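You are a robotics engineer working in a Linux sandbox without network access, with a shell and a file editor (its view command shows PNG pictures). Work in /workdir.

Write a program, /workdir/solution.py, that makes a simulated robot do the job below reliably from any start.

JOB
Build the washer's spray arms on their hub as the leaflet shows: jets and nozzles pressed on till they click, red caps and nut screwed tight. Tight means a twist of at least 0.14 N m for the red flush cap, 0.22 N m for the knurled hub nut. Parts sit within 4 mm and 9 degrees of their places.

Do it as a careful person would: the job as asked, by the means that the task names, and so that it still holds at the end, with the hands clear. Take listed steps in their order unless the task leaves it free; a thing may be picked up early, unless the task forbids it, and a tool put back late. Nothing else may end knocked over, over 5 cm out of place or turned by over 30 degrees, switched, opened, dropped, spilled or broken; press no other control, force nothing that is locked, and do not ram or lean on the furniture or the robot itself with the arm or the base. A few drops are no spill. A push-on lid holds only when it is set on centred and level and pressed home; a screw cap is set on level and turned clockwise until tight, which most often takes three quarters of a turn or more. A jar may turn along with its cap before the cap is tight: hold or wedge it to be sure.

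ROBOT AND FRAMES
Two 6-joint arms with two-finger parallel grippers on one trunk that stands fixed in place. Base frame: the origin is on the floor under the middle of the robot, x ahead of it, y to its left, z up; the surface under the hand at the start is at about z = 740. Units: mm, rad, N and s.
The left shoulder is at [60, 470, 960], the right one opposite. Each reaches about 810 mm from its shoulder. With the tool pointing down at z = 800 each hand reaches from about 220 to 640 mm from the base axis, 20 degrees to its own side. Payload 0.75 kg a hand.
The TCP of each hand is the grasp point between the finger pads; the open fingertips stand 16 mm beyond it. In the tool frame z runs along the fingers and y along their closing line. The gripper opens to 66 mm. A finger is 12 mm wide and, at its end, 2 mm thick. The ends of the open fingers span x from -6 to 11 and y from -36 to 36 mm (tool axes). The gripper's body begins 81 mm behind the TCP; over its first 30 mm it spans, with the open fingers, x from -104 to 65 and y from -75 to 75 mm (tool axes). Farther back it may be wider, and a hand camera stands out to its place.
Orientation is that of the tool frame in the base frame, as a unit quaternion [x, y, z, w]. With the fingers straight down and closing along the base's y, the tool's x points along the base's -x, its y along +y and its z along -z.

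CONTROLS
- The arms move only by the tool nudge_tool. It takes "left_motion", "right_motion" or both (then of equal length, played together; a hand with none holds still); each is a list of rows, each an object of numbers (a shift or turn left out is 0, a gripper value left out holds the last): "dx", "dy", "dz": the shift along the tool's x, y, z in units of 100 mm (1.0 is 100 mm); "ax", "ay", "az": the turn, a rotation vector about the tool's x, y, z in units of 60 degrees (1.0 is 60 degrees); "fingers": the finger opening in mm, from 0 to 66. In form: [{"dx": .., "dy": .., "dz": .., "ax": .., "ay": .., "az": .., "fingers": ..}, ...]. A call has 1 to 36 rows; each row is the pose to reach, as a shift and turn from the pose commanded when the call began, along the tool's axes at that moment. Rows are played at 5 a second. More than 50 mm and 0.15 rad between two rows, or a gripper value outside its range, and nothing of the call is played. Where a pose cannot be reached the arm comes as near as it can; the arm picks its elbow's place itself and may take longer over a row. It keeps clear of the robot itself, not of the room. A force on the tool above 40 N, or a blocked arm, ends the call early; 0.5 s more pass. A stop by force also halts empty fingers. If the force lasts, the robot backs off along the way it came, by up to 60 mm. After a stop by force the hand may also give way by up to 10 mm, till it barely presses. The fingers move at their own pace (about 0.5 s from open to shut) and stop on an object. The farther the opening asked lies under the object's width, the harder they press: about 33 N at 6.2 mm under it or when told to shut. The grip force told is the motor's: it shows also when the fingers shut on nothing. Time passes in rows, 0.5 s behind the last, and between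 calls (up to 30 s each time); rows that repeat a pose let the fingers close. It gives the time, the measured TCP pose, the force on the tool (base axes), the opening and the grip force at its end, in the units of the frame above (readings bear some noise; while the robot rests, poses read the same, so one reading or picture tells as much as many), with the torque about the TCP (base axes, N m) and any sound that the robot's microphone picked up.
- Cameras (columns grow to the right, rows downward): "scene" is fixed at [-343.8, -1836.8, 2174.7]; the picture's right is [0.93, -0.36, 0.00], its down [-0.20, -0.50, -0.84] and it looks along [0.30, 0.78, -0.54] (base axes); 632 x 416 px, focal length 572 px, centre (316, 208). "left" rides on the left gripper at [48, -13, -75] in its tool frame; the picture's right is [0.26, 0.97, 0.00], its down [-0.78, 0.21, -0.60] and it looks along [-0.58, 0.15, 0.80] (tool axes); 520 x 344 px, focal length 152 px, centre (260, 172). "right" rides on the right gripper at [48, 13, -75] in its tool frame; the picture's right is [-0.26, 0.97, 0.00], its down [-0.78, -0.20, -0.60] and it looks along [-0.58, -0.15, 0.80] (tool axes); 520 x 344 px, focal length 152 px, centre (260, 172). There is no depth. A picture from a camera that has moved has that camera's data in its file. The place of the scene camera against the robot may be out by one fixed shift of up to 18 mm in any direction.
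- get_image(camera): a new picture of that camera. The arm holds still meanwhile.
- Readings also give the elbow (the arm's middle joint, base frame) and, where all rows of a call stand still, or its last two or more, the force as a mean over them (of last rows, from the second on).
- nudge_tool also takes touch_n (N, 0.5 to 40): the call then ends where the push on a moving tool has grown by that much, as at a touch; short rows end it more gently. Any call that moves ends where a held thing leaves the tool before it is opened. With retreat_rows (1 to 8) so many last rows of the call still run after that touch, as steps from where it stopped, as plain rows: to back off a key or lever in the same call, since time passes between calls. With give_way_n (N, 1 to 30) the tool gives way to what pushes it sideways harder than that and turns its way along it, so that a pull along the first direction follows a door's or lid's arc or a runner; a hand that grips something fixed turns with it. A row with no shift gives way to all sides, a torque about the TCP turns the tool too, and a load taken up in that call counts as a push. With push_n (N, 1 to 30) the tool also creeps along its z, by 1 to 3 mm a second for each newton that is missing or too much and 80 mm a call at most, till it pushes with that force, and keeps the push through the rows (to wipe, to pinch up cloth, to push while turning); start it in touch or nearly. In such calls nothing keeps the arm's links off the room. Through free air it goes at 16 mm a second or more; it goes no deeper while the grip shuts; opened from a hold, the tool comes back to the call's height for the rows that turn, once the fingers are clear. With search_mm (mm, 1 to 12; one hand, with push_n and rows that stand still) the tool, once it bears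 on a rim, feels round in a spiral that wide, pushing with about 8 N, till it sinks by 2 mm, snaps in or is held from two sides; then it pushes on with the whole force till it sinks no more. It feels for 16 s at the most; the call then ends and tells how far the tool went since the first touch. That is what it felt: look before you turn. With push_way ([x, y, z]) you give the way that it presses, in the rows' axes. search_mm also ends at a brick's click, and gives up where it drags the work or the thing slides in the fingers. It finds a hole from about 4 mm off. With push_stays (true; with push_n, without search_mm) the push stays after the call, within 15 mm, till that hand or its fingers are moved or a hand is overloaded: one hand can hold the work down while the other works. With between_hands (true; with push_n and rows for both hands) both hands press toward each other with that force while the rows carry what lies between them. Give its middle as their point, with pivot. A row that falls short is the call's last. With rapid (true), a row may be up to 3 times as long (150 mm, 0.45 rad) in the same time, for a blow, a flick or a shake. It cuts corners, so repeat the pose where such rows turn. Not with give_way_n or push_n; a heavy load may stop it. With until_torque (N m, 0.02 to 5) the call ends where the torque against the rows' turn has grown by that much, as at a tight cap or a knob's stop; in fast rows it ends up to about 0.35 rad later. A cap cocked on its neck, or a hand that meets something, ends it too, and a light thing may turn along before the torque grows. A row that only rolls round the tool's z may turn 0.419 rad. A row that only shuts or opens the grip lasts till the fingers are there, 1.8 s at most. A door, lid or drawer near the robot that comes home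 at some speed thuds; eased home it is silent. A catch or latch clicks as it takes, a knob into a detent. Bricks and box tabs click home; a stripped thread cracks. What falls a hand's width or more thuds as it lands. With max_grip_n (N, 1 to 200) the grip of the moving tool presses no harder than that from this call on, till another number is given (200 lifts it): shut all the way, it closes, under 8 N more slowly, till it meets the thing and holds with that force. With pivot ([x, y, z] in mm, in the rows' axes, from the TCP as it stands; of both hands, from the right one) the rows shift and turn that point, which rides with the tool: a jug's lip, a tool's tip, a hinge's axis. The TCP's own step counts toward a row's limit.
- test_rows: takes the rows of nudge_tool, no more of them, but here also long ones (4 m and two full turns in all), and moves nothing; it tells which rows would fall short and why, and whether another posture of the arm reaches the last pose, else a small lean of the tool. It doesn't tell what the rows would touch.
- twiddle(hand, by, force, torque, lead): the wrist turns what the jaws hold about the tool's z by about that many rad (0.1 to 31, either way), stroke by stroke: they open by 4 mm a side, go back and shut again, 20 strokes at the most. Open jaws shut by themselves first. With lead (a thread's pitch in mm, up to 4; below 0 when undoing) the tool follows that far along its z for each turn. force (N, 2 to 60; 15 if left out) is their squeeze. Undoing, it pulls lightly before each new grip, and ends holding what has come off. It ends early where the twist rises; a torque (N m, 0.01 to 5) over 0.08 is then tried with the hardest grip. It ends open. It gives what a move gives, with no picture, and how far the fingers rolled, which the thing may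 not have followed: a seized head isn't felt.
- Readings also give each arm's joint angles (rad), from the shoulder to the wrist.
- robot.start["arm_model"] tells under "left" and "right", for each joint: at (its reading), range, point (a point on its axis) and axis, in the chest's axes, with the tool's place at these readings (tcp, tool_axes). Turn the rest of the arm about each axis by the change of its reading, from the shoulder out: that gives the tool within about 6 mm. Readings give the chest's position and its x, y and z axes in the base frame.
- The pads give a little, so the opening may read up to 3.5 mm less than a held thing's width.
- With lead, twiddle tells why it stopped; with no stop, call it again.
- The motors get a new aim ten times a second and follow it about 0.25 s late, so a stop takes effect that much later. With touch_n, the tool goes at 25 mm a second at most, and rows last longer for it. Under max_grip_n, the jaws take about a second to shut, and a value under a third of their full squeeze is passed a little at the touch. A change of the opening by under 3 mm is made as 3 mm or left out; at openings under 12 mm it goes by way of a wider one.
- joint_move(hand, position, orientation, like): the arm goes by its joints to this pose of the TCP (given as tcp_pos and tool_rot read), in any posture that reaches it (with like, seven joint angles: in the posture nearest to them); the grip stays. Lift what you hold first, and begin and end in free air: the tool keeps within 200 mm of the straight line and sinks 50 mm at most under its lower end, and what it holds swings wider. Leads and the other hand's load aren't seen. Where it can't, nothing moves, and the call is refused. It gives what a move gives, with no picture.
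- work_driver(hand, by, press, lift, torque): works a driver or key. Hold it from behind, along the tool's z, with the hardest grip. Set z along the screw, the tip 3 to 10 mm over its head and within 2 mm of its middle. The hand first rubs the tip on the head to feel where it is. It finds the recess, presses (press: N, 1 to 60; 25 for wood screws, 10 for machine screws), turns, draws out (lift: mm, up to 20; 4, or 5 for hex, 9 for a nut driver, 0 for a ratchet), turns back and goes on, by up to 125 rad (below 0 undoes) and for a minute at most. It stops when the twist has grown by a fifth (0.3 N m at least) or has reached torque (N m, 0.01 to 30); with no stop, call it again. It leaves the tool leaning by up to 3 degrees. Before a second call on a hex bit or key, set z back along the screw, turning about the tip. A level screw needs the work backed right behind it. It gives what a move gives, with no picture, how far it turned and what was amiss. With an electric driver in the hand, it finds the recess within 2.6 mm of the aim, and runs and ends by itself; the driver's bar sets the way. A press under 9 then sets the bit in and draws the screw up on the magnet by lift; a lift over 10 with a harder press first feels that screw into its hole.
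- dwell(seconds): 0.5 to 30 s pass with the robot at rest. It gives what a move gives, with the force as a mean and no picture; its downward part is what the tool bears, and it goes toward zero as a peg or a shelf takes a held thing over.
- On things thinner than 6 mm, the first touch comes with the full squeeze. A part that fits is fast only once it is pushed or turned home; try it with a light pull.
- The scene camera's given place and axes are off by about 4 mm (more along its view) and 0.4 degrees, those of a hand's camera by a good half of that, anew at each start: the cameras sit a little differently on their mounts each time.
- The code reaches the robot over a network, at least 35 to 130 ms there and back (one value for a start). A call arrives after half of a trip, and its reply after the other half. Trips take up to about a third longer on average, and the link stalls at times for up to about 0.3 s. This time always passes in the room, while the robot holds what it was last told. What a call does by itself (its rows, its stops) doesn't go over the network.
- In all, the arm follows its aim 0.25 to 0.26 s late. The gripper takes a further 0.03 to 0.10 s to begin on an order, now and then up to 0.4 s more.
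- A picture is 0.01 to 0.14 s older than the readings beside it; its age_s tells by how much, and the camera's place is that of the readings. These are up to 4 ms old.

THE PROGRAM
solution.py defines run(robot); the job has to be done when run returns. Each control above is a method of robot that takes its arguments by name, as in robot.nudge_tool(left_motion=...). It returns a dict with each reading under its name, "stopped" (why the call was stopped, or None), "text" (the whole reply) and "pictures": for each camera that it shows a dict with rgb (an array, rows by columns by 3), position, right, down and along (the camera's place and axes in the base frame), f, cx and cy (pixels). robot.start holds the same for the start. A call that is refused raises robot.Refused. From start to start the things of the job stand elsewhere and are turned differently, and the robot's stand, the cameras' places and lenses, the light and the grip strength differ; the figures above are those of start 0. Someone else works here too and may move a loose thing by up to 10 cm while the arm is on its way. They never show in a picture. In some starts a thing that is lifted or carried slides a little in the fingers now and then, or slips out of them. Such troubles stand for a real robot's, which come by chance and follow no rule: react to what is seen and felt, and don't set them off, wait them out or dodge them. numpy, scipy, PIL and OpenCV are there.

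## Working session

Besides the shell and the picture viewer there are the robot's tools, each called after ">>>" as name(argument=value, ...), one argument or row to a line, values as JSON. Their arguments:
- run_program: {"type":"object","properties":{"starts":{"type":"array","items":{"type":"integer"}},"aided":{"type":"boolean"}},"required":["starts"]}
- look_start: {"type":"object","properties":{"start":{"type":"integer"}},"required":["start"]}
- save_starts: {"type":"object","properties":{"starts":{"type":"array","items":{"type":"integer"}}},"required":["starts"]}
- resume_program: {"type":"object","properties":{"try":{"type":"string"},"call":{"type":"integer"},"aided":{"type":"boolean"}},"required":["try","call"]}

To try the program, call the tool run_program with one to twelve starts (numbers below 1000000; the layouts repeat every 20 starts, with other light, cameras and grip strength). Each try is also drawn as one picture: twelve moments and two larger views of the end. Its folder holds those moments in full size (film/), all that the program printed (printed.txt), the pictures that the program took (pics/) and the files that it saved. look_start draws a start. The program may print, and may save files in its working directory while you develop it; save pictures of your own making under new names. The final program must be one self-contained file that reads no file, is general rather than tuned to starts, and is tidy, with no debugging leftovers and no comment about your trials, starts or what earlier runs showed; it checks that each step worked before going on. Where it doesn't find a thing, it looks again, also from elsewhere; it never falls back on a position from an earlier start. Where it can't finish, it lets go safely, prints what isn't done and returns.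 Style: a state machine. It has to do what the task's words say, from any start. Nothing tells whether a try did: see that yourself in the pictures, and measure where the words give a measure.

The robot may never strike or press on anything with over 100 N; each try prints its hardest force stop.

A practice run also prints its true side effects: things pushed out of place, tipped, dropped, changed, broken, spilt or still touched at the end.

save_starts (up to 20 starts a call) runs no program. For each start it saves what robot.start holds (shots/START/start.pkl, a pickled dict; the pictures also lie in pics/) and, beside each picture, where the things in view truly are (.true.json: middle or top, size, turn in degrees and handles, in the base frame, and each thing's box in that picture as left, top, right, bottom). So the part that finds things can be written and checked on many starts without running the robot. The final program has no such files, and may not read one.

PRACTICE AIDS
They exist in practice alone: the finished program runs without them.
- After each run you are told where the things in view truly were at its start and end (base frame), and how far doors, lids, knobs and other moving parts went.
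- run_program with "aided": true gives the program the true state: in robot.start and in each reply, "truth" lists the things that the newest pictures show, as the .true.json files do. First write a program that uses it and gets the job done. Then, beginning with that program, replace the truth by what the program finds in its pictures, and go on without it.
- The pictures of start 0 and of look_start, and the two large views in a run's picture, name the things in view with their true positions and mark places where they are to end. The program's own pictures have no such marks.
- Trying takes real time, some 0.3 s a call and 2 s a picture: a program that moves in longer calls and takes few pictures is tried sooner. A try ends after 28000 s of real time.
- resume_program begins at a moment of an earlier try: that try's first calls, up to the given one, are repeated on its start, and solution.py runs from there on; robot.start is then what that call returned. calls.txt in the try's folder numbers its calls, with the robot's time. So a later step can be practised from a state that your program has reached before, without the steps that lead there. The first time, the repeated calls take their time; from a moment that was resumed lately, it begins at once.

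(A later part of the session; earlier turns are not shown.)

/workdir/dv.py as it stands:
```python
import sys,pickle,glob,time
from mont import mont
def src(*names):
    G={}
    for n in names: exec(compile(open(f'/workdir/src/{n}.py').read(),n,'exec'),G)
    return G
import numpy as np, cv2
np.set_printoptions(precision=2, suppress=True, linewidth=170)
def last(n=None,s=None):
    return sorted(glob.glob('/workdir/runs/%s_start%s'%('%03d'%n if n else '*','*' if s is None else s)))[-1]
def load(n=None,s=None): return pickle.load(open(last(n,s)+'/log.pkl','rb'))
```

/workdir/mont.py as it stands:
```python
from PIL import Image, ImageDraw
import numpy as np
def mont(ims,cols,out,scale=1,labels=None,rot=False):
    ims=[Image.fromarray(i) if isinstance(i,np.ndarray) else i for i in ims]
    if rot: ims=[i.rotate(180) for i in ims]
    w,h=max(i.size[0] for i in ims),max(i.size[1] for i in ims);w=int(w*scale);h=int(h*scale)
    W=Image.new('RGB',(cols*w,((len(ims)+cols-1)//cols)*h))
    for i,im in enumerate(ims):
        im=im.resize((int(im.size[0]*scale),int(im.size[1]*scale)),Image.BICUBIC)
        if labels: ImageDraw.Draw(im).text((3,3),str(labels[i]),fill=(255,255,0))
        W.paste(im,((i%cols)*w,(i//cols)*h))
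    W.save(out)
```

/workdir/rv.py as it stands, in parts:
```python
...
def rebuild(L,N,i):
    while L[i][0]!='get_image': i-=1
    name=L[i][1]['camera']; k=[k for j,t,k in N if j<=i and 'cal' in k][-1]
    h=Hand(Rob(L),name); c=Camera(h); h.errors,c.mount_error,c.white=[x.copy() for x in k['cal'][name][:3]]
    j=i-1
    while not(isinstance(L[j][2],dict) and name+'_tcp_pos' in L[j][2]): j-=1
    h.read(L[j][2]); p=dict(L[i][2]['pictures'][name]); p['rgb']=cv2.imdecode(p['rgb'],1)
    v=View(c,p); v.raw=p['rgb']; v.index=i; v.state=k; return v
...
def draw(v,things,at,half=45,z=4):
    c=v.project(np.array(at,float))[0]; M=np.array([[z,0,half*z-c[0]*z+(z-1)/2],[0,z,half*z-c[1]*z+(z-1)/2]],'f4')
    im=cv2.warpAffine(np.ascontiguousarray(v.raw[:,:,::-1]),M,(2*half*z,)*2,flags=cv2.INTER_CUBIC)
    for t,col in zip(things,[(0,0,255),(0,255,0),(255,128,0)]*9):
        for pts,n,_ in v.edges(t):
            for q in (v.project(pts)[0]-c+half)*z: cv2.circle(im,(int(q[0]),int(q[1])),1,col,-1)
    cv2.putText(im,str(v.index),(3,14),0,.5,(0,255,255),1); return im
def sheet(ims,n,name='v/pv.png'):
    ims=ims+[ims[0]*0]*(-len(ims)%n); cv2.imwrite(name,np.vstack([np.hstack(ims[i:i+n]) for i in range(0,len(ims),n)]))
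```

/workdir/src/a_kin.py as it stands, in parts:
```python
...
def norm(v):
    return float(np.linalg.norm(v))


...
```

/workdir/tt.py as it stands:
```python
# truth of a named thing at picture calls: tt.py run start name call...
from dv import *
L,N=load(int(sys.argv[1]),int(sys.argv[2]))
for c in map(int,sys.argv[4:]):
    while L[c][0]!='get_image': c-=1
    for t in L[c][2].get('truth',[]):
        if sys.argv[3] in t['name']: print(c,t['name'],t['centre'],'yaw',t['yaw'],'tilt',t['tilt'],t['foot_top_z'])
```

```bash
cd /workdir && cat rv.py; python3 tr.py 33 3 813 820 -a | cut -c1-170;  python3 tt.py 33 3 rinse 815 817; python3 tt.py 33 3 nozzle 815 817
```

```text
# rebuild views from a log
from dv import *
G=src('a_kin','b_hand','c_parts','d_view','e_survey','f_plan'); globals().update({k:v for k,v in G.items() if not k.startswith('__')})
class Rob:
    def __init__(s,L): s.start=L[0][2]
def rebuild(L,N,i):
    while L[i][0]!='get_image': i-=1
    name=L[i][1]['camera']; k=[k for j,t,k in N if j<=i and 'cal' in k][-1]
    h=Hand(Rob(L),name); c=Camera(h); h.errors,c.mount_error,c.white=[x.copy() for x in k['cal'][name][:3]]
    j=i-1
    while not(isinstance(L[j][2],dict) and name+'_tcp_pos' in L[j][2]): j-=1
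    h.read(L[j][2]); p=dict(L[i][2]['pictures'][name]); p['rgb']=cv2.imdecode(p['rgb'],1)
    v=View(c,p); v.raw=p['rgb']; v.index=i; v.state=k; return v
def thing(t,kind=None):
    K={k.name:k for k in G.values() if isinstance(k,Kind)}; x=Thing(kind or K[t[0]],t[1]); x.R=t[2].copy(); return x
def draw(v,things,at,half=45,z=4):
    c=v.project(np.array(at,float))[0]; M=np.array([[z,0,half*z-c[0]*z+(z-1)/2],[0,z,half*z-c[1]*z+(z-1)/2]],'f4')
    im=cv2.warpAffine(np.ascontiguousarray(v.raw[:,:,::-1]),M,(2*half*z,)*2,flags=cv2.INTER_CUBIC)
    for t,col in zip(things,[(0,0,255),(0,255,0),(255,128,0)]*9):
        for pts,n,_ in v.edges(t):
            for q in (v.project(pts)[0]-c+half)*z: cv2.circle(im,(int(q[0]),int(q[1])),1,col,-1)
    cv2.putText(im,str(v.index),(3,14),0,.5,(0,255,255),1); return im
def sheet(ims,n,name='v/pv.png'):
    ims=ims+[ims[0]*0]*(-len(ims)%n); cv2.imwrite(name,np.vstack([np.hstack(ims[i:i+n]) for i in range(0,len(ims),n)]))
813 1394s >line_up  r seat 11
   815 adj yellow nozzle [555.6 1.2 896.6] moved [-0.2 0.1 -0.6] [0.5 -0.3 -0.0] m 1.00
   815 hold [14.0 0.2 17.6] [-0.0 -130.6 -0.0]
   815 adj rinse arm [466.3 0.9 829.0] moved [-0.5 -0.9 -0.0] [-0.0 -0.1 0.4] m 0.78
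   817 adj yellow nozzle [557.3 3.4 867.9] moved [-0.2 0.0 -0.6] [0.5 -0.3 -0.0] m 0.95
   817 hold [14.0 0.2 17.5] [-0.0 -130.6 -0.0]
   817 adj rinse arm [466.3 1.0 828.9] moved [-0.5 -0.8 -0.1] [-0.3 -0.3 0.2] m 0.77
820 1407s >set_on  r seat 11
815 black rinse arm [470.0, 0.0, 841.0] yaw -179.0 tilt 0 [829.0, 853.0]
817 black rinse arm [470.0, 0.0, 841.0] yaw -179.0 tilt 0 [829.0, 853.0]
815 yellow nozzle [560.0, 1.0, 905.0] yaw -7.0 tilt 0 [896.0, 913.0]
815 yellow nozzle [600.0, 2.0, 858.0] yaw -128.0 tilt 0 [850.0, 867.0]
815 yellow nozzle [641.0, -405.0, 748.0] yaw -75.0 tilt 0 [740.0, 757.0]
815 yellow nozzle [322.0, -399.0, 748.0] yaw 58.0 tilt 128 [734.0, 762.0]
815 yellow nozzle [526.0, -166.0, 748.0] yaw 116.0 tilt 0 [740.0, 757.0]
815 yellow nozzle [360.0, -43.0, 748.0] yaw 113.0 tilt 0 [740.0, 757.0]
817 yellow nozzle [562.0, 3.0, 876.0] yaw -8.0 tilt 0 [867.0, 884.0]
817 yellow nozzle [600.0, 2.0, 858.0] yaw -128.0 tilt 0 [850.0, 867.0]
817 yellow nozzle [641.0, -405.0, 748.0] yaw -75.0 tilt 0 [740.0, 757.0]
817 yellow nozzle [322.0, -399.0, 748.0] yaw 58.0 tilt 128 [734.0, 762.0]
817 yellow nozzle [526.0, -166.0, 748.0] yaw 116.0 tilt 0 [740.0, 757.0]
817 yellow nozzle [360.0, -43.0, 748.0] yaw 113.0 tilt 0 [740.0, 757.0]
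```

```bash
cd /workdir && python3 tr.py 33 3 700 717 -d -a | cut -c1-230;  python3 tt.py 33 3 nozzle 716 730 815 1020 1125| grep "\[[56][0-9][0-9].0, -\?[0-9].0, 8[45]"; python3 - <<'E'
from dv import *
import collections
C=collections.Counter()
for s in (3,4,7,8,11,12,13,14,16,17,18,19):
    L,N=load(33,s)
    for n,kw,r in L:
        if isinstance(r,dict) and r.get('heard'): C[str(r['heard'])]+=1
print(C)
E
```

```text
   700 drive r at [442.4 -335.5 762.8] miss [1.0 0.0 1.0] [0.2 -0.4 -0.1] F [2 -0 -1] T [-0.03 0.09 0.04] op 14.8  
   701 drive r at [446.5 -333.1 755.7] miss [-0.1 0.6 0.7] [0.1 -0.3 0.2] F [2 2 -7] T [0.02 -0.07 0.00] op 14.8  
701 1202s >line_up  r seat 10
   702 drive r at [595.9 0.5 898.0] miss [-0.9 -1.8 3.0] [0.1 0.1 -0.2] F [-9 -9 0] T [0.06 -0.04 -0.01] op 14.8  
   703 adj yellow nozzle [595.4 1.5 898.1] moved [-0.1 0.3 -0.5] [0.0 0.0 0.0] m 1.00
   703 hold [13.5 0.2 18.5] [0.0 -130.0 0.1]
   703 adj rinse arm [466.5 0.2 829.5] moved [-0.3 -0.5 0.5] [-0.1 -0.1 0.1] m 0.96
   704 drive r at [594.9 1.0 864.2] miss [-1.5 0.0 -3.5] [-0.1 0.1 0.2] F [0 0 2] T [-0.09 0.16 -0.01] op 14.8  
   705 adj yellow nozzle [594.4 1.7 865.1] moved [-0.1 0.3 -0.5] [-0.4 0.6 -0.0] m 1.00
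   705 hold [13.5 0.3 18.5] [0.1 -129.3 0.1]
   705 adj rinse arm [466.8 0.6 829.2] moved [-0.0 -0.1 0.2] [-0.1 -0.2 0.0] m 0.89
   706 drive r at [596.9 2.2 858.0] miss [0.1 0.9 0.3] [0.1 -0.1 0.1] F [2 1 2] T [-0.10 0.09 0.02] op 14.8  
706 1212s >set_on  r seat 10
   707 drive r at [598.1 3.9 843.6] miss [0.6 2.4 8.3] [0.7 -0.6 -0.1] F [-12 -10 4] T [-0.03 0.03 -0.04] op 14.8  
   708 drive r at [597.5 1.4 841.9] miss [-0.7 0.0 -1.1] [0.1 -0.1 0.1] F [-3 -3 5] T [0.13 -0.17 -0.06] op 14.8 push 4 
   709 drive r at [597.4 1.3 841.6] miss [-0.6 0.0 0.3] [0.1 -0.0 0.1] F [-4 -4 5] T [0.02 -0.03 -0.03] op 14.8 push 4 
709 1217s >press  r seat 10
   710 drive r at [596.1 0.4 836.3] miss [-1.6 -0.7 -4.6] [-0.3 0.5 0.1] F [-3 -4 7] T [-0.06 -0.12 -0.08] op 14.8 push 8 
   711 drive r at [595.3 0.1 830.1] miss [-1.7 -1.0 -5.7] [-0.4 0.9 0.2] F [2 0 11] T [0.36 -0.13 0.00] op 14.8 push 12 snap
   712 drive r at [595.3 3.0 843.6] miss [-1.3 0.6 -2.0] [-0.2 0.3 0.2] F [10 9 -3] T [-0.10 0.15 0.04] op 14.6  
   713 drive r at [594.9 3.5 843.6] miss [-0.4 0.6 -0.0] [-0.0 -0.1 0.0] F [-3 -2 -0] T [0.05 -0.07 -0.03] op 14.6  
   715 drive r at [594.6 5.3 873.0] miss [-0.6 2.3 0.4] [0.1 0.2 0.3] F [-1 0 -4] T [0.07 -0.07 -0.02] op 31.6  
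715 1226s >check  r seat 10
   716 adj yellow nozzle [597.6 6.4 845.0] moved [-0.7 -0.2 0.0] [0.0 -0.0 -0.0] m 0.96
716 1226s >fetch  r seat 11 yellow nozzle [328.8 -397.1 740.0] cost 4.1 right tilt 44 pick 15 place [556.8 2.6 845.0] 44
716 yellow nozzle [600.0, 4.0, 854.0] yaw -128.0 tilt 1 [845.0, 862.0]
729 yellow nozzle [600.0, 4.0, 854.0] yaw -128.0 tilt 1 [845.0, 862.0]
815 yellow nozzle [600.0, 2.0, 858.0] yaw -128.0 tilt 0 [850.0, 867.0]
1017 yellow nozzle [560.0, -1.0, 854.0] yaw 132.0 tilt 1 [845.0, 862.0]
1125 yellow nozzle [520.0, 0.0, 853.0] yaw -34.0 tilt 0 [845.0, 862.0]
1125 yellow nozzle [560.0, 0.0, 853.0] yaw 133.0 tilt 0 [845.0, 862.0]
Counter({'snap': 117, 'pop': 1})
```

```bash
cd /workdir && python3 tr.py 33 3 728 762 -d  | cut -c1-200; python3 - <<'E'
from dv import *
L,N=load(33,3)
for i,(n,kw,r) in enumerate(L):
    if isinstance(r,dict) and r.get('heard')=='pop': print(i,r['text'])
E
python3 tt.py 33 3 nozzle 731 746 748 762 1280| grep -v " 748.0"
```

```text
   728 drive r at [558.5 1.0 897.4] miss [1.6 -1.7 2.4] [0.3 -0.1 -0.4] F [-8 -8 -0] T [0.11 0.01 0.00] op 14.4  
   730 drive r at [559.2 3.0 870.3] miss [2.8 -1.0 2.5] [-0.0 -0.4 -0.1] F [2 1 2] T [-0.10 0.10 0.05] op 14.4  
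   732 drive r at [558.4 3.0 858.1] miss [1.9 -1.2 0.5] [0.1 -0.5 -0.1] F [2 0 2] T [-0.09 0.08 0.04] op 14.4  
   733 drive r at [556.3 1.9 855.4] miss [0.1 -2.1 -2.2] [-0.3 0.3 -0.2] F [-1 -3 3] T [0.07 -0.03 -0.04] op 14.4  
   734 drive r at [557.2 4.7 858.7] miss [0.9 0.7 1.1] [-0.2 -0.1 0.1] F [1 0 2] T [-0.13 0.02 0.06] op 14.4  
734 1261s >set_on  r seat 11
   735 drive r at [550.5 9.0 843.5] miss [-6.7 7.2 3.3] [0.3 -0.2 0.7] F [-4 -2 4] T [-0.02 0.11 0.02] op 14.4  
   736 drive r at [549.9 8.7 842.0] miss [-7.5 7.1 -0.9] [0.1 -0.0 1.0] F [-5 -4 5] T [0.05 -0.09 0.03] op 14.4 push 4 
   737 drive r at [549.9 8.7 841.8] miss [-7.3 7.1 0.3] [0.0 0.0 1.0] F [-5 -4 5] T [-0.04 -0.02 0.05] op 14.4 push 4 
737 1266s >press  r seat 11
   738 drive r at [549.8 9.1 840.8] miss [-7.4 7.5 -0.5] [0.0 0.0 1.0] F [-1 -1 9] T [0.03 0.00 -0.04] op 14.4 push 8 
   739 drive r at [549.3 8.6 838.3] miss [-7.8 7.1 -2.0] [-0.3 -0.0 1.1] F [3 2 12] T [0.06 -0.10 0.04] op 14.4 push 12 
   740 drive r at [549.7 9.4 837.6] miss [-7.2 7.8 -0.2] [0.0 -0.3 1.0] F [5 4 17] T [0.26 -0.15 0.12] op 14.4 push 16 
   741 drive r at [549.3 9.0 837.1] miss [-7.5 7.4 -0.0] [-0.2 -0.2 1.1] F [2 -0 21] T [-0.40 0.36 -0.04] op 14.4 push 19 
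   742 drive r at [549.2 9.0 836.6] miss [-7.5 7.4 0.1] [-0.1 -0.1 1.2] F [3 0 23] T [-0.46 -0.11 -0.14] op 14.4 push 22 
742 1272s !press Setback('it did not click')
742 1272s >recover  r seat 11
   743 drive r at [549.1 12.3 840.3] miss [-0.4 3.1 3.6] [0.7 -0.5 0.3] F [5 6 2] T [0.09 -0.03 -0.04] op 14.4  
   744 drive r at [549.3 12.4 880.2] miss [0.3 0.2 -4.6] [-0.4 0.1 0.1] F [0 -0 -4] T [0.08 -0.08 0.07] op 14.4  
744 1275s >line_up  r seat 11
   745 drive r at [557.7 4.3 889.1] miss [1.0 -0.4 -6.1] [-0.4 0.1 0.4] F [10 9 -1] T [-0.08 0.08 0.06] op 14.4  
   747 drive r at [553.9 1.4 866.6] miss [-2.0 0.2 -0.7] [-0.1 0.0 0.3] F [1 1 2] T [-0.07 0.10 -0.06] op 14.4  
   749 drive r at [554.2 1.3 858.1] miss [-0.7 1.0 0.8] [0.0 -0.3 0.3] F [1 1 3] T [-0.08 0.06 0.00] op 14.4  
   750 drive r at [555.7 0.5 857.5] miss [0.7 0.3 0.2] [-0.2 -0.3 -0.2] F [2 1 3] T [-0.10 0.08 0.03] op 14.4  
750 1282s >set_on  r seat 11
   751 drive r at [555.0 6.1 848.0] miss [-0.8 5.6 8.1] [0.6 -0.7 0.7] F [-9 -8 4] T [0.02 -0.10 -0.09] op 14.4  
   752 drive r at [555.0 4.9 847.8] miss [-1.7 4.6 0.4] [0.2 -0.6 0.7] F [-1 -2 5] T [0.15 -0.16 0.00] op 14.4 push 4 
   753 drive r at [555.0 4.9 847.7] miss [-1.7 4.6 0.5] [0.2 -0.6 0.7] F [0 -1 5] T [0.11 -0.12 -0.01] op 14.4 push 4 
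753 1287s >press  r seat 11
   754 drive r at [554.6 4.8 847.0] miss [-2.0 4.5 -0.1] [0.2 -0.3 0.4] F [0 -1 8] T [0.14 -0.24 -0.02] op 14.4 push 8 
   755 drive r at [553.5 4.8 844.1] miss [-3.0 4.6 -2.4] [-0.1 -0.2 0.5] F [7 4 11] T [-0.22 -0.03 -0.13] op 14.4 push 12 
   756 drive r at [552.5 3.6 841.0] miss [-3.5 3.6 -2.5] [-0.4 0.1 0.5] F [4 1 16] T [-0.39 -0.07 -0.35] op 14.6 push 16 
   757 drive r at [550.6 0.9 833.7] miss [-4.7 1.0 -6.8] [-0.8 0.8 0.4] F [4 0 20] T [-0.10 -0.17 -0.11] op 14.4 push 19 
   758 drive r at [552.7 -2.6 828.7] miss [-1.7 -2.5 -4.6] [-0.7 1.0 0.1] F [1 -4 24] T [-0.28 0.41 -0.13] op 14.0 push 22 
758 1293s !press Setback('it did not click')
758 1293s >recover  r seat 11
   759 drive r at [552.9 -2.5 831.5] miss [0.1 0.2 2.9] [-0.0 -0.2 0.1] F [-6 -5 3] T [0.07 -0.05 -0.11] op 14.0  
   760 drive r at [552.5 -0.8 886.1] miss [-0.3 1.6 1.1] [0.1 0.0 0.3] F [-1 0 -4] T [0.06 -0.06 0.09] op 13.8  
760 1296s >line_up  r seat 11
   761 drive r at [557.5 2.2 895.3] miss [0.7 0.0 0.0] [-0.1 -0.2 -0.0] F [10 9 -1] T [-0.05 0.08 0.05] op 13.8  
762 1298s >set_aside  r seat 11
762 1298s >put_down  r seat 11
1176 [-4.64, 4.04, 20.08]
right_wrist_torque: [0.02, -0.12, 0.11]
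right_opening: 14.8
right_finger_force: 33.1
right_joint angles: [1.22, 0.604, 0.0, 1.674, -1.391, 0.581, 1.819]
right_elbow: [135.0, -264.0, 1173.0]
right joints allow a turn about the tool's z of: [1.222, -4.887]
chest position: [-0.3, -0.0, 959.9]
chest axes: [[1.0, 0.0, 0.0003], [0.0, 1.0, -0.0001], [-0.0003, 0.0001, 1.0]]
heard: pop
731 yellow nozzle [600.0, 4.0, 854.0] yaw -128.0 tilt 1 [845.0, 862.0]
731 yellow nozzle [564.0, 3.0, 879.0] yaw 59.0 tilt 1 [870.0, 887.0]
746 yellow nozzle [600.0, 0.0, 858.0] yaw -129.0 tilt 0 [849.0, 866.0]
746 yellow nozzle [562.0, 4.0, 897.0] yaw 61.0 tilt 2 [888.0, 906.0]
748 yellow nozzle [600.0, 0.0, 858.0] yaw -129.0 tilt 0 [849.0, 866.0]
748 yellow nozzle [558.0, 1.0, 875.0] yaw 61.0 tilt 2 [866.0, 884.0]
762 yellow nozzle [600.0, 2.0, 858.0] yaw -128.0 tilt 0 [850.0, 867.0]
762 yellow nozzle [564.0, 5.0, 918.0] yaw 67.0 tilt 4 [909.0, 927.0]Traceback (most recent call last):
  File "/workdir/tt.py", line 5, in <module>
    while L[c][0]!='get_image': c-=1
          ~^^^
IndexError: list index out of range
```

```bash
cd /workdir && python3 tt.py 33 3 rinse 705 716 729 731 746 748 815 1017; python3 - <<'E'
from dv import *
L,N=load(33,3)
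for i,(n,kw,r) in enumerate(L):
    if isinstance(r,dict) and r.get('heard'): print(i,r['heard'],end='; ')
print()
for i in range(700,len(L)):
    if L[i][0]=='get_image':
        t=[(t['centre'],t['tilt']) for t in L[i][2]['truth'] if 'nozzle' in t['name'] and abs(t['centre'][0]-600)<8 and abs(t['centre'][1])<20 and t['centre'][2]<862]
        if t: print(i,t[0][0][2],t[0][1],end=' | ')
E
```

```text
705 black rinse arm [470.0, 0.0, 841.0] yaw 180.0 tilt 0 [829.0, 853.0]
716 black rinse arm [470.0, 0.0, 841.0] yaw -178.0 tilt 0 [829.0, 853.0]
729 black rinse arm [470.0, 0.0, 841.0] yaw -178.0 tilt 0 [829.0, 853.0]
731 black rinse arm [470.0, 0.0, 841.0] yaw -178.0 tilt 0 [829.0, 853.0]
746 black rinse arm [470.0, 0.0, 841.0] yaw 180.0 tilt 0 [829.0, 853.0]
748 black rinse arm [470.0, 0.0, 841.0] yaw 180.0 tilt 0 [829.0, 853.0]
815 black rinse arm [470.0, 0.0, 841.0] yaw -179.0 tilt 0 [829.0, 853.0]
1017 black rinse arm [470.0, 0.0, 841.0] yaw 180.0 tilt 0 [829.0, 853.0]
190 snap; 234 snap; 260 snap; 287 snap; 711 snap; 859 snap; 996 snap; 1025 snap; 1176 pop; 
716 854.0 1 | 729 854.0 1 | 731 854.0 1 | 746 858.0 0 | 748 858.0 0 | 762 858.0 0 | 764 858.0 0 | 778 858.0 0 | 794 858.0 0 | 797 858.0 0 | 815 858.0 0 | 817 858.0 0 | 833 858.0 0 | 851 858.0 0 | 853 858.0 0 | 864 858.0 0 | 866 858.0 0 | 868 858.0 0 | 876 858.0 0 | 879 858.0 0 | 895 858.0 0 | 925 858.0 0 | 927 858.0 0 | 943 859.0 0 | 945 859.0 0 | 955 859.0 0 | 957 859.0 0 | 971 859.0 0 | 978 859.0 0 | 980 859.0 0 | 987 859.0 0 | 989 859.0 0 | 1001 859.0 0 | 1030 859.0 0 | 1032 859.0 0 | 1034 859.0 0 | 1051 859.0 0 | 1053 859.0 0 | 1096 859.0 3 | 1103 859.0 3 | 1108 859.0 3 | 1110 859.0 3 | 1114 859.0 3 | 1116 859.0 3 | 1123 859.0 3 | 1138 859.0 2 | 1150 859.0 2 | 1156 859.0 2 | 1158 859.0 2 | 1182 858.0 1 | 1189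 858.0 1 | 1191 858.0 1 | 1205 858.0 1 | 1207 858.0 1 | 1221 858.0 1 | 1223 858.0 1 | 1233 858.0 1 | 1237 858.0 1 | 1239 858.0 1 | 1253 858.0 1 | 1255 858.0 1 | 1269 858.0 1 | 1271 858.0 1 | 
```

```bash
cd /workdir && python3 - <<'E'
from dv import *
L,N=load(33,3)
for i in list(range(704,716))+list(range(727,746)):
    n,kw,r=L[i]
    if n=='nudge_tool':
        rows=kw['right_motion']
        print(i,'%.1f'%r['time_s'],len(rows),r['right_tcp_pos'],r['right_joint angles'],'max row',np.abs([[x[k]*100 for k in('dx','dy','dz')]+[x[k]*60 for k in ('ax','ay','az')] for x in rows]).max(0).round(1))
E
```

```text
704 1210.5 5 [586.1, 6.2, 885.0] [0.744, 0.892, 0.0, 0.972, -0.065, 0.417, 0.051] max row [32.6  1.6 21.2  0.4  1.1  0.7]
706 1212.1 4 [587.5, 7.5, 878.7] [0.744, 0.902, 0.0, 0.983, -0.068, 0.377, 0.056] max row [5.7 0.4 5.8 0.1 0.9 0.4]
707 1214.5 9 [591.7, 7.7, 863.8] [0.723, 0.972, 0.0, 0.857, 0.072, 0.515, -0.017] max row [ 6.9  7.5 13.4  2.4  4.5  3.6]
708 1215.8 3 [591.3, 5.1, 862.1] [0.719, 0.974, 0.0, 0.855, 0.075, 0.527, -0.026] max row [11.2  4.1  2.6  0.1  2.3  0.1]
709 1217.0 3 [591.3, 5.1, 861.8] [0.719, 0.974, 0.0, 0.855, 0.075, 0.527, -0.026] max row [1.3 0.1 1.1 0.  0.  0. ]
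710 1218.2 3 [590.3, 4.3, 856.6] [0.719, 0.979, 0.0, 0.855, 0.075, 0.536, -0.026] max row [12.1  2.8  6.3  0.2  1.6  0.2]
711 1219.5 3 [589.5, 4.0, 850.4] [0.719, 0.988, 0.0, 0.857, 0.08, 0.531, -0.03] max row [15.8  3.1  9.4  0.2  1.6  0.2]
712 1221.3 6 [585.8, 8.5, 864.4] [0.745, 0.925, 0.0, 0.986, -0.065, 0.361, 0.054] max row [51.2  4.3 40.2  2.9 11.3  3.1]
713 1222.2 1 [585.4, 9.1, 864.4] [0.745, 0.925, 0.0, 0.986, -0.07, 0.36, 0.058] max row [6.2 0.6 5.2 0.1 0.8 0.1]
714 1224.0 3 [586.0, 8.9, 864.8] [0.745, 0.925, 0.0, 0.986, -0.073, 0.356, 0.058] max row [0. 0. 0. 0. 0. 0.]
715 1225.7 5 [585.9, 10.1, 893.8] [0.745, 0.888, 0.0, 0.953, -0.051, 0.431, 0.042] max row [35.5  1.4 25.7  0.2  1.3  0.1]
727 1252.5 36 [554.9, -6.5, 917.5] [0.764, 0.759, 0.0, 1.063, -0.075, 0.56, 0.07] max row [338.8 286.5 145.9  14.2   1.4  19.3]
728 1253.9 3 [552.3, 5.1, 919.4] [0.778, 0.782, 0.0, 1.016, -0.072, 0.581, 0.066] max row [6.  9.3 2.7 0.5 0.  0.5]
730 1255.7 5 [552.1, 7.6, 892.9] [0.782, 0.812, 0.0, 1.058, -0.079, 0.496, 0.065] max row [26.1  4.7 22.7  0.4  0.5  0.8]
732 1257.3 4 [551.0, 7.8, 880.7] [0.782, 0.826, 0.0, 1.073, -0.084, 0.468, 0.072] max row [8.5 0.8 7.7 0.1 0.4 0.1]
733 1259.2 6 [549.3, 6.7, 878.0] [0.784, 0.827, 0.0, 1.072, -0.077, 0.48, 0.068] max row [26.2  6.1 19.2  0.6  2.2  0.9]
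734 1261.0 6 [550.1, 9.5, 881.3] [0.785, 0.831, 0.0, 1.058, -0.079, 0.487, 0.066] max row [26.3  6.3 19.3  0.7  2.3  1. ]
735 1263.4 9 [546.5, 12.2, 865.3] [0.77, 0.888, 0.0, 0.965, 0.068, 0.604, -0.019] max row [13.4  5.1 13.   3.   5.3  3.1]
736 1264.7 3 [546.1, 12.0, 863.8] [0.77, 0.89, 0.0, 0.962, 0.073, 0.613, -0.026] max row [4.4 2.1 2.6 0.  1.1 0.1]
737 1265.9 3 [546.1, 12.0, 863.6] [0.77, 0.892, 0.0, 0.96, 0.073, 0.613, -0.026] max row [1.  0.1 1.1 0.  0.  0. ]
738 1267.2 3 [546.0, 12.4, 862.6] [0.77, 0.895, 0.0, 0.958, 0.073, 0.613, -0.026] max row [10.6  2.7  6.5  0.1  1.5  0.2]
739 1268.4 3 [545.5, 12.0, 860.1] [0.771, 0.897, 0.0, 0.962, 0.065, 0.611, -0.023] max row [11.1  2.7  7.2  0.1  1.5  0.2]
740 1269.6 3 [545.6, 12.8, 859.4] [0.771, 0.897, 0.0, 0.967, 0.068, 0.597, -0.024] max row [12.1  2.8  8.3  0.2  1.5  0.2]
741 1270.9 3 [545.3, 12.4, 858.9] [0.771, 0.897, 0.0, 0.967, 0.066, 0.599, -0.024] max row [8.2 2.  5.4 0.1 1.1 0.1]
742 1272.1 3 [545.2, 12.4, 858.4] [0.77, 0.897, 0.0, 0.967, 0.075, 0.6, -0.033] max row [8.  2.  5.3 0.1 1.1 0.1]
743 1273.3 3 [544.7, 15.6, 862.0] [0.773, 0.894, 0.0, 0.969, 0.082, 0.586, -0.042] max row [58.6  3.6 45.6  0.1  8.8  0.2]
744 1274.8 4 [546.1, 15.0, 902.0] [0.773, 0.852, 0.0, 0.908, 0.058, 0.695, -0.016] max row [41.3  3.9 43.7  0.3  1.9  0.2]
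745 1276.7 6 [551.4, 8.3, 911.7] [0.782, 0.798, 0.0, 1.014, -0.066, 0.567, 0.049] max row [5.4 7.7 5.3 4.  3.6 2.2]
```

```bash
cd /workdir && python3 - <<'E'
from rv import *
L,N=load(33,3)
ims=[]
for i in (705,716,729,731,746,748):
    v=rebuild(L,N,i); ims.append(draw(v,[],[585,3,850],half=60,z=3))
sheet(ims,3)
E
```

```text
(no output)
```

View /workdir/v/pv.png

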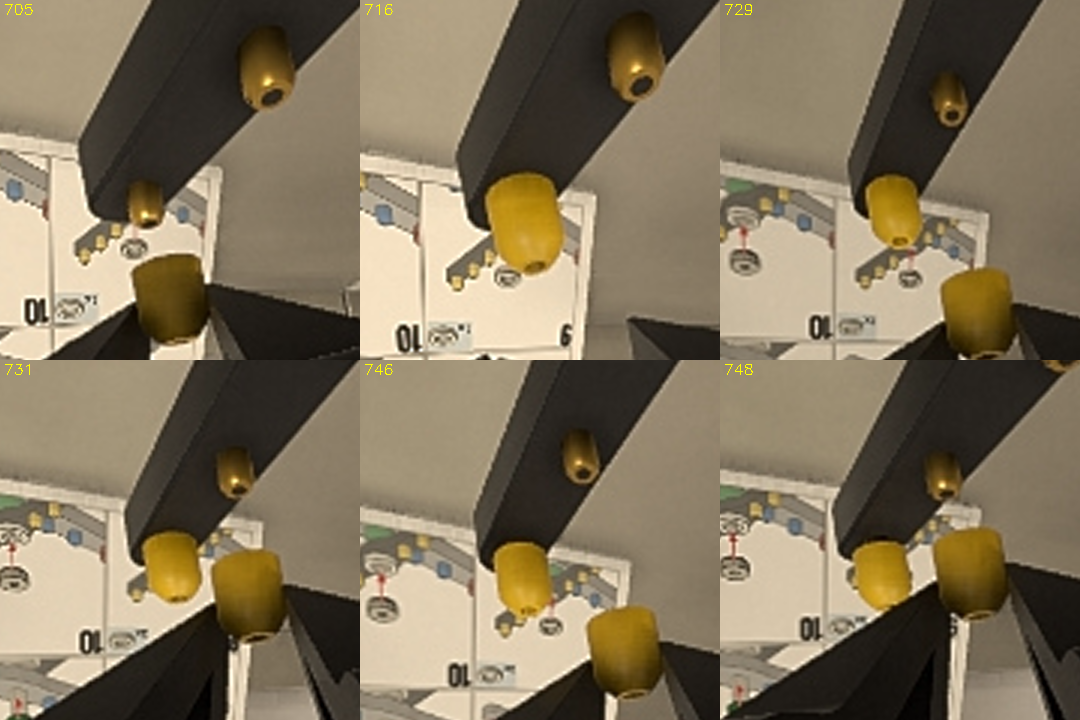

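```bash
cd /workdir && cat > proud.py <<'E'
# parts that were done and are later seen proud
from dv import *
for s in sys.argv[2:]:
    L,N=load(int(sys.argv[1]),int(s)); out={}
    snaps=[(i,k) for i,t,k in N if t=='<check']
    for i,(n,kw,r) in enumerate(L):
        if n!='get_image' or not isinstance(r,dict): continue
        ks=[k for j,k in snaps if j<i]
        if not ks: continue
        for m in ks[-1]['mounted']:
            if m[0] not in('blue jet','yellow nozzle'): continue
            for t in r.get('truth',[]):
                if m[0] in t['name'] and np.linalg.norm((np.array(t['centre'])-m[1])[:2])<14 and abs(t['centre'][2]-m[1][2]-9)<10:
                    arm=[a for a in r['truth'] if ('wash' if 'jet' in m[0] else 'rinse') in a['name']]
                    if arm and arm[0]['tilt']==0: out.setdefault((m[0][0],int(round((m[1]-ks[-1]['hub'][1])[int('jet' in m[0])]/5)*5)),[]).append(t['centre'][2])
    print(s,{k:sorted(set(map(int,v))) for k,v in out.items()})
E
python3 proud.py 33 3 4 7 8 11 12 13 14 16 17 18 19 | sed "s/'//g; s/[()]//g"; python3 proud.py 31 0 1 2 5 6 9 10 15 | sed "s/'//g; s/[()]//g"
```

```text
3 {b, 50: [812], b, -50: [812], b, 95: [812], b, -95: [812], y, 130: [854, 858, 859], y, 90: [853, 854], y, 50: [853, 854], y, -50: [854, 855, 858, 859]}
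4 {b, 50: [812], b, -50: [812], b, 95: [812], b, -95: [812], y, 130: [853], y, 90: [854], y, 50: [853, 854], y, -50: [854], y, -90: [853]}
7 {b, 50: [812], b, -50: [812], b, 95: [812], b, -95: [812], y, 130: [853, 854], y, 90: [853], y, 50: [853], y, -50: [854], y, -90: [853], y, -130: [853]}
8 {b, 50: [812], b, -50: [812], b, 95: [812], b, -95: [812], y, 130: [853, 854], y, 90: [854], y, 50: [853], y, -50: [853], y, -90: [854], y, -130: [854]}
11 {b, 50: [812], b, -50: [812], b, -95: [812], b, 95: [812], y, 130: [854], y, 90: [853, 854], y, 50: [854], y, -50: [854], y, -90: [853]}
12 {b, 50: [812], b, -50: [812], b, 95: [812], b, -95: [812], y, 130: [853], y, 90: [853, 854], y, 50: [854], y, -50: [854], y, -90: [854], y, -130: [854]}
13 {b, 50: [812], b, -50: [812], b, 95: [812], b, -95: [812], y, 130: [854], y, 90: [854], y, 50: [854], y, -50: [854], y, -90: [853], y, -130: [854]}
14 {b, 50: [812], b, -50: [812], b, 95: [812], b, -95: [812], y, 130: [853, 854], y, 90: [854], y, 50: [853, 854], y, -50: [853, 854], y, -90: [854], y, -130: [854]}
16 {b, 50: [812], b, -50: [812], b, -95: [812], b, 95: [812], y, 130: [853, 854], y, 90: [853, 854], y, 50: [854], y, -50: [854], y, -90: [853], y, -130: [854]}
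17 {b, 50: [812], b, -50: [812], b, 95: [812], b, -95: [812], y, 130: [853, 854], y, 90: [854], y, 50: [854], y, -50: [854], y, -90: [855], y, -130: [854]}
18 {b, 50: [812], b, -50: [812], b, 95: [812], b, -95: [812], y, 130: [853, 854], y, 90: [853, 854], y, 50: [853, 854], y, -50: [853, 854], y, -90: [853], y, -130: [854]}
19 {b, 50: [812], b, -50: [812], b, 95: [812], b, -95: [812], y, 130: [853, 854], y, 90: [854], y, 50: [854], y, -50: [854], y, -90: [854], y, -130: [853]}
0 {b, 95: [812], b, -50: [812], b, 50: [812]}
1 {b, 50: [812], b, -50: [812], b, 95: [812], b, -95: [812], y, 130: [854], y, 90: [854], y, 50: [854], y, -50: [853, 854], y, -90: [853], y, -130: [854]}
2 {b, 50: [812], b, -50: [812], b, 95: [812], b, -95: [812], y, 130: [854], y, 90: [853, 854], y, 50: [853]}
5 {b, 50: [812], b, -50: [812], b, 95: [812], b, -95: [812], y, 130: [854], y, 90: [853, 854], y, 50: [854], y, -50: [853, 854], y, -90: [853], y, -130: [853]}
6 {b, 50: [812], b, -50: [812], b, 95: [812], b, -95: [812], y, 130: [853, 854], y, 90: [853, 854], y, 50: [853, 854], y, -50: [854], y, -90: [854], y, -130: [854]}
9 {b, 50: [812], b, -50: [812], b, 95: [812], b, -95: [812]}
10 {b, 50: [812], b, -50: [812], b, 95: [812], b, -95: [812], y, 130: [853, 854], y, 90: [853, 854], y, 50: [853, 854], y, -50: [853, 854], y, -90: [854], y, -130: [854]}
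15 {b, 50: [812], b, -50: [812], b, 95: [812], b, -95: [812], y, 130: [853, 854], y, 90: [854], y, 50: [853, 854], y, -50: [854], y, -90: [854], y, -130: [854]}
```

```bash
cd /workdir && python3 - <<'E'
from dv import *
L,N=load(33,3)
for i in range(1020,1200):
    if L[i][0]=='get_image':
        T=L[i][2]['truth']
        t=[(t['centre'],t['tilt'],t['yaw']) for t in T if 'nozzle' in t['name'] and abs(t['centre'][1])<20 and t['centre'][2]>800 and t['centre'][0]<440]
        a=[(t['centre'],t['tilt'],t['yaw']) for t in T if 'rinse' in t['name']]
        if t: print(i,a,t)
E
python3 tr.py 33 3 1064 1094 -d | cut -c1-170
```

```text
1030 [([470.0, 0.0, 841.0], 0, -179.0)] [([420.0, -1.0, 854.0], 2, -27.0)]
1032 [([470.0, 0.0, 841.0], 0, -179.0)] [([420.0, -1.0, 854.0], 2, -27.0)]
1034 [([470.0, 0.0, 841.0], 0, -179.0)] [([420.0, -1.0, 854.0], 2, -27.0)]
1042 [([470.0, 0.0, 841.0], 0, -179.0)] [([420.0, -1.0, 854.0], 2, -27.0), ([378.0, -5.0, 911.0], 159, 22.0)]
1044 [([470.0, 0.0, 841.0], 0, -179.0)] [([420.0, -1.0, 854.0], 2, -27.0)]
1051 [([470.0, 0.0, 841.0], 0, -179.0)] [([420.0, -1.0, 854.0], 2, -27.0)]
1053 [([470.0, 0.0, 841.0], 0, -179.0)] [([420.0, -1.0, 854.0], 2, -27.0)]
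1060 [([470.0, 0.0, 841.0], 0, -179.0)] [([420.0, -1.0, 854.0], 2, -27.0), ([377.0, -6.0, 902.0], 180, -20.0)]
1062 [([470.0, 0.0, 841.0], 0, -179.0)] [([420.0, -1.0, 854.0], 2, -27.0), ([377.0, -3.0, 879.0], 180, -21.0)]
1077 [([470.0, 0.0, 841.0], 0, -180.0)] [([420.0, 0.0, 855.0], 1, -28.0), ([374.0, -9.0, 908.0], 116, -24.0)]
1079 [([470.0, 0.0, 841.0], 0, -180.0)] [([420.0, 0.0, 855.0], 1, -28.0), ([374.0, -3.0, 885.0], 115, -25.0)]
1092 [([470.0, 0.0, 841.0], 0, -180.0)] [([420.0, 0.0, 858.0], 0, -29.0), ([373.0, -7.0, 911.0], 115, -18.0)]
1094 [([470.0, 0.0, 841.0], 0, -180.0)] [([420.0, 0.0, 858.0], 0, -29.0), ([374.0, -4.0, 886.0], 115, -18.0)]
1096 [([470.0, 0.0, 841.0], 0, -180.0)] [([420.0, 0.0, 858.0], 0, -29.0)]
1103 [([470.0, 0.0, 841.0], 0, -180.0)] [([420.0, 0.0, 858.0], 0, -29.0)]
1108 [([470.0, 0.0, 841.0], 0, -180.0)] [([420.0, 0.0, 858.0], 0, -29.0)]
1110 [([470.0, 0.0, 841.0], 0, -180.0)] [([420.0, 0.0, 858.0], 0, -29.0)]
1112 [([470.0, 0.0, 841.0], 0, -180.0)] [([420.0, 0.0, 858.0], 0, -29.0)]
1114 [([470.0, 0.0, 841.0], 0, -180.0)] [([420.0, 0.0, 858.0], 0, -29.0)]
1116 [([470.0, 0.0, 841.0], 0, -180.0)] [([420.0, 0.0, 858.0], 0, -29.0)]
1123 [([470.0, 0.0, 841.0], 0, -180.0)] [([420.0, 0.0, 858.0], 0, -29.0), ([380.0, 1.0, 907.0], 91, -36.0)]
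1125 [([470.0, 0.0, 841.0], 0, -180.0)] [([420.0, 0.0, 858.0], 0, -29.0), ([380.0, 2.0, 878.0], 94, -35.0)]
1138 [([470.0, 0.0, 841.0], 0, -180.0)] [([421.0, 0.0, 859.0], 2, -28.0)]
1150 [([470.0, 0.0, 841.0], 0, -180.0)] [([421.0, 0.0, 859.0], 2, -28.0)]
1152 [([470.0, 0.0, 841.0], 0, -180.0)] [([421.0, 0.0, 859.0], 2, -28.0)]
1154 [([470.0, 0.0, 841.0], 0, -180.0)] [([421.0, 0.0, 859.0], 2, -28.0)]
1156 [([470.0, 0.0, 841.0], 0, -180.0)] [([421.0, 0.0, 859.0], 2, -28.0)]
1158 [([470.0, 0.0, 841.0], 0, -180.0)] [([421.0, 0.0, 859.0], 2, -28.0)]
1165 [([470.0, 0.0, 841.0], 0, -180.0)] [([421.0, 0.0, 859.0], 2, -28.0), ([379.0, 2.0, 907.0], 90, -64.0)]
1167 [([470.0, 0.0, 841.0], 0, -180.0)] [([421.0, 0.0, 859.0], 2, -28.0), ([379.0, 1.0, 877.0], 90, -65.0)]
1180 [([470.0, 0.0, 841.0], 0, -180.0)] [([380.0, 1.0, 906.0], 89, -63.0)]
   1064 drive r at [374.8 -2.0 857.1] miss [-1.4 -0.8 -0.6] [-0.4 0.2 0.0] F [-0 -2 2] T [-0.05 0.06 -0.04] op 14.6  
   1065 drive r at [375.5 -1.2 857.8] miss [-0.7 -0.1 0.1] [-0.3 0.1 -0.0] F [-1 -2 2] T [-0.09 0.00 -0.03] op 14.6  
1065 1822s >set_on  r seat 14
   1066 drive r at [377.2 2.4 847.9] miss [1.6 1.5 7.6] [0.5 -0.5 -0.0] F [3 4 2] T [-0.15 0.12 0.02] op 14.6  
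   1067 drive r at [376.9 0.7 847.2] miss [2.2 -0.2 -0.1] [0.2 -0.2 -0.1] F [-1 -1 4] T [0.11 -0.07 0.01] op 14.6 push 4 
   1068 drive r at [377.0 0.6 847.1] miss [2.2 -0.3 0.5] [0.1 -0.2 -0.1] F [-1 -1 5] T [0.12 -0.10 0.03] op 14.6 push 4 
1068 1826s >press  r seat 14
   1069 drive r at [376.8 0.6 846.1] miss [2.0 -0.2 -0.4] [0.1 -0.2 -0.1] F [-1 -1 9] T [0.11 0.03 0.05] op 14.6 push 8 
   1070 drive r at [376.9 0.9 843.8] miss [1.9 0.0 -1.8] [0.3 -0.3 -0.2] F [0 4 12] T [0.37 -0.07 0.08] op 14.6 push 12 
   1071 drive r at [374.5 -6.9 830.3] miss [-0.2 -7.1 -12.9] [-1.5 1.0 -0.5] F [-3 -1 15] T [-0.20 0.14 -0.03] op 14.4 push 16 
   1072 drive r at [377.4 -4.8 829.1] miss [1.2 -5.4 -2.8] [-0.5 0.6 -0.8] F [-6 -5 23] T [-0.33 0.08 -0.23] op 14.4 push 19 
   1073 drive r at [378.4 -4.4 828.7] miss [2.1 -4.9 -3.2] [-0.5 0.6 -0.6] F [-5 -3 25] T [-0.29 0.26 -0.12] op 14.4 push 22 
1073 1833s !press Setback('it did not click')
1073 1833s >recover  r seat 14
   1074 drive r at [378.7 -3.6 832.7] miss [0.2 0.7 4.0] [0.1 -0.2 -0.0] F [-1 1 3] T [0.40 0.07 0.12] op 14.2  
   1075 drive r at [376.8 -4.1 881.6] miss [-1.7 -0.4 -2.8] [-0.3 0.4 0.5] F [-2 -1 -4] T [0.08 -0.05 -0.02] op 14.2  
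1075 1836s >line_up  r seat 14
   1076 drive r at [376.0 -1.2 893.1] miss [-0.9 -0.6 -2.1] [-0.3 0.1 0.2] F [-5 -7 -0] T [0.05 -0.07 -0.06] op 14.2  
   1078 drive r at [377.3 1.4 869.4] miss [0.5 0.5 1.5] [0.3 -0.3 0.0] F [2 1 2] T [-0.09 0.04 0.00] op 14.2  
   1080 drive r at [375.2 -0.0 857.4] miss [-0.8 0.3 -0.3] [0.1 0.1 -0.1] F [0 0 2] T [-0.12 0.04 0.00] op 14.2  
1080 1840s >set_on  r seat 14
   1081 drive r at [376.2 0.4 839.3] miss [0.8 0.4 -1.1] [0.1 -0.3 -0.1] F [3 3 2] T [-0.10 0.06 0.02] op 14.2  
   1082 drive r at [374.8 -1.0 836.5] miss [-0.6 -0.8 -2.3] [-0.3 0.1 -0.0] F [-1 1 3] T [-0.06 0.02 -0.05] op 14.2 push 4 
   1083 drive r at [374.7 -1.3 834.9] miss [-1.1 -1.1 -1.1] [-0.4 0.1 0.0] F [-1 0 5] T [-0.09 0.09 -0.11] op 14.2 push 4 
1083 1845s >press  r seat 14
   1084 drive r at [374.5 -2.4 831.9] miss [-1.2 -2.2 -2.5] [-0.6 0.5 -0.0] F [-4 -4 9] T [0.03 0.00 -0.05] op 14.2 push 8 
   1085 drive r at [378.1 -4.4 828.8] miss [2.0 -4.1 -3.1] [-0.8 0.6 -0.3] F [-5 -6 16] T [0.60 0.17 0.13] op 14.2 push 12 
   1086 drive r at [380.1 -3.8 829.0] miss [3.9 -3.5 -3.0] [-0.4 0.2 -0.4] F [-3 -2 18] T [-0.27 0.20 0.06] op 13.0 push 16 
   1087 drive r at [378.0 -3.1 828.2] miss [2.0 -2.9 -3.7] [-0.3 0.6 -0.4] F [-3 -1 21] T [0.59 -0.06 0.21] op 12.8 push 19 
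   1088 drive r at [379.1 -4.7 827.8] miss [3.1 -4.3 -4.2] [-0.9 0.4 -0.5] F [-4 -1 23] T [-0.22 0.26 0.08] op 12.6 push 22 
1088 1852s !press Setback('it did not click')
1088 1852s >recover  r seat 14
   1089 drive r at [379.1 -2.6 832.1] miss [-0.2 1.9 4.4] [0.4 -0.2 0.0] F [-2 -2 3] T [0.13 0.04 -0.02] op 12.6  
   1090 drive r at [378.7 -2.8 882.6] miss [-0.3 -0.1 -1.8] [-0.2 0.1 0.3] F [-0 -1 -4] T [0.04 -0.07 -0.03] op 12.6  
1090 1855s >line_up  r seat 14
   1091 drive r at [377.1 -0.1 893.3] miss [0.3 -1.0 -1.8] [-0.1 0.1 0.1] F [-5 -7 -1] T [0.08 -0.04 -0.07] op 12.6  
   1093 drive r at [379.1 1.2 868.3] miss [2.3 0.0 0.8] [0.1 -0.1 -0.2] F [1 1 2] T [-0.07 0.13 0.04] op 12.6  
1094 1858s >set_aside  r seat 14
1094 1858s >put_down  r seat 14
```

```bash
cd /workdir && sed -i "s/\.append(t\['centre'\]\[2\])/.append(t['centre'][2]%10*10+min(t['tilt'],9))/" proud.py && sed -i "s/sorted(set(map(int,v)))/'\/'.join('%02d'%x for x in dict.fromkeys(map(int,v)))/" proud.py && python3 proud.py 33 3 4 7 8 11 12 13 14 16 17 18 19 | sed "s/'//g; s/[()]//g; s/, / /g"; python3 proud.py 31 0 1 2 5 6 9 10 15 | sed "s/'//g; s/[()]//g; s/, / /g"
```

```text
3 {b 50: 20 b -50: 20 b 95: 20 b -95: 20 y 130: 41/80/90/93/92/81 y 90: 32/41/30 y 50: 42/30 y -50: 42/51/80/92}
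4 {b 50: 20 b -50: 20 b 95: 20 b -95: 20 y 130: 30 y 90: 42/41 y 50: 30/40 y -50: 42/41 y -90: 30}
7 {b 50: 20 b -50: 20 b 95: 20 b -95: 20 y 130: 41/31/40/30 y 90: 30 y 50: 31/30 y -50: 44/43 y -90: 31/30 y -130: 31}
8 {b 50: 20 b -50: 20 b 95: 20 b -95: 20 y 130: 42/41/31 y 90: 41 y 50: 31 y -50: 30 y -90: 44/43 y -130: 45}
11 {b 50: 20 b -50: 20 b -95: 20 b 95: 20 y 130: 42/41 y 90: 31/30/40 y 50: 42/41 y -50: 42 y -90: 32}
12 {b 50: 20 b -50: 20 b 95: 20 b -95: 20 y 130: 31/30 y 90: 31/41/40 y 50: 44/43/42 y -50: 41 y -90: 41 y -130: 41}
13 {b 50: 20 b -50: 20 b 95: 20 b -95: 20 y 130: 47/46/45 y 90: 45/44 y 50: 42 y -50: 40 y -90: 31/30 y -130: 42}
14 {b 50: 20 b -50: 20 b 95: 20 b -95: 20 y 130: 31/30/40 y 90: 43/42/41 y 50: 31/41 y -50: 30/40 y -90: 48/47 y -130: 45/44}
16 {b 50: 20 b -50: 20 b -95: 20 b 95: 20 y 130: 32/41 y 90: 32/31/41 y 50: 43/42 y -50: 43/42 y -90: 30 y -130: 42}
17 {b 50: 20 b -50: 20 b 95: 20 b -95: 20 y 130: 31/40 y 90: 42/41 y 50: 43/42 y -50: 42 y -90: 59 y -130: 44}
18 {b 50: 20 b -50: 20 b 95: 20 b -95: 20 y 130: 31/41/40 y 90: 30/40 y 50: 31/41 y -50: 31/40 y -90: 30 y -130: 41}
19 {b 50: 20 b -50: 20 b 95: 20 b -95: 20 y 130: 32/41 y 90: 42/41 y 50: 41 y -50: 41 y -90: 44/43 y -130: 31}
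0 {b 95: 20 b -50: 20 b 50: 20}
1 {b 50: 20 b -50: 20 b 95: 20 b -95: 20 y 130: 41 y 90: 42/41 y 50: 42/41 y -50: 30/40 y -90: 30 y -130: 42}
2 {b 50: 20 b -50: 20 b 95: 20 b -95: 20 y 130: 42/41 y 90: 32/41 y 50: 31}
5 {b 50: 20 b -50: 20 b 95: 20 b -95: 20 y 130: 43/42/41 y 90: 31/40 y 50: 43/42 y -50: 31/41 y -90: 31/30 y -130: 31}
6 {b 50: 20 b -50: 20 b 95: 20 b -95: 20 y 130: 30/40 y 90: 31/40 y 50: 30/40 y -50: 41 y -90: 42/41 y -130: 41}
9 {b 50: 20 b -50: 20 b 95: 20 b -95: 20}
10 {b 50: 20 b -50: 20 b 95: 20 b -95: 20 y 130: 30/40 y 90: 31/41/40 y 50: 31/41/40 y -50: 31/41/40 y -90: 44/41 y -130: 49}
15 {b 50: 20 b -50: 20 b 95: 20 b -95: 20 y 130: 31/41 y 90: 45/44/43 y 50: 30/40 y -50: 41 y -90: 41 y -130: 41}
```

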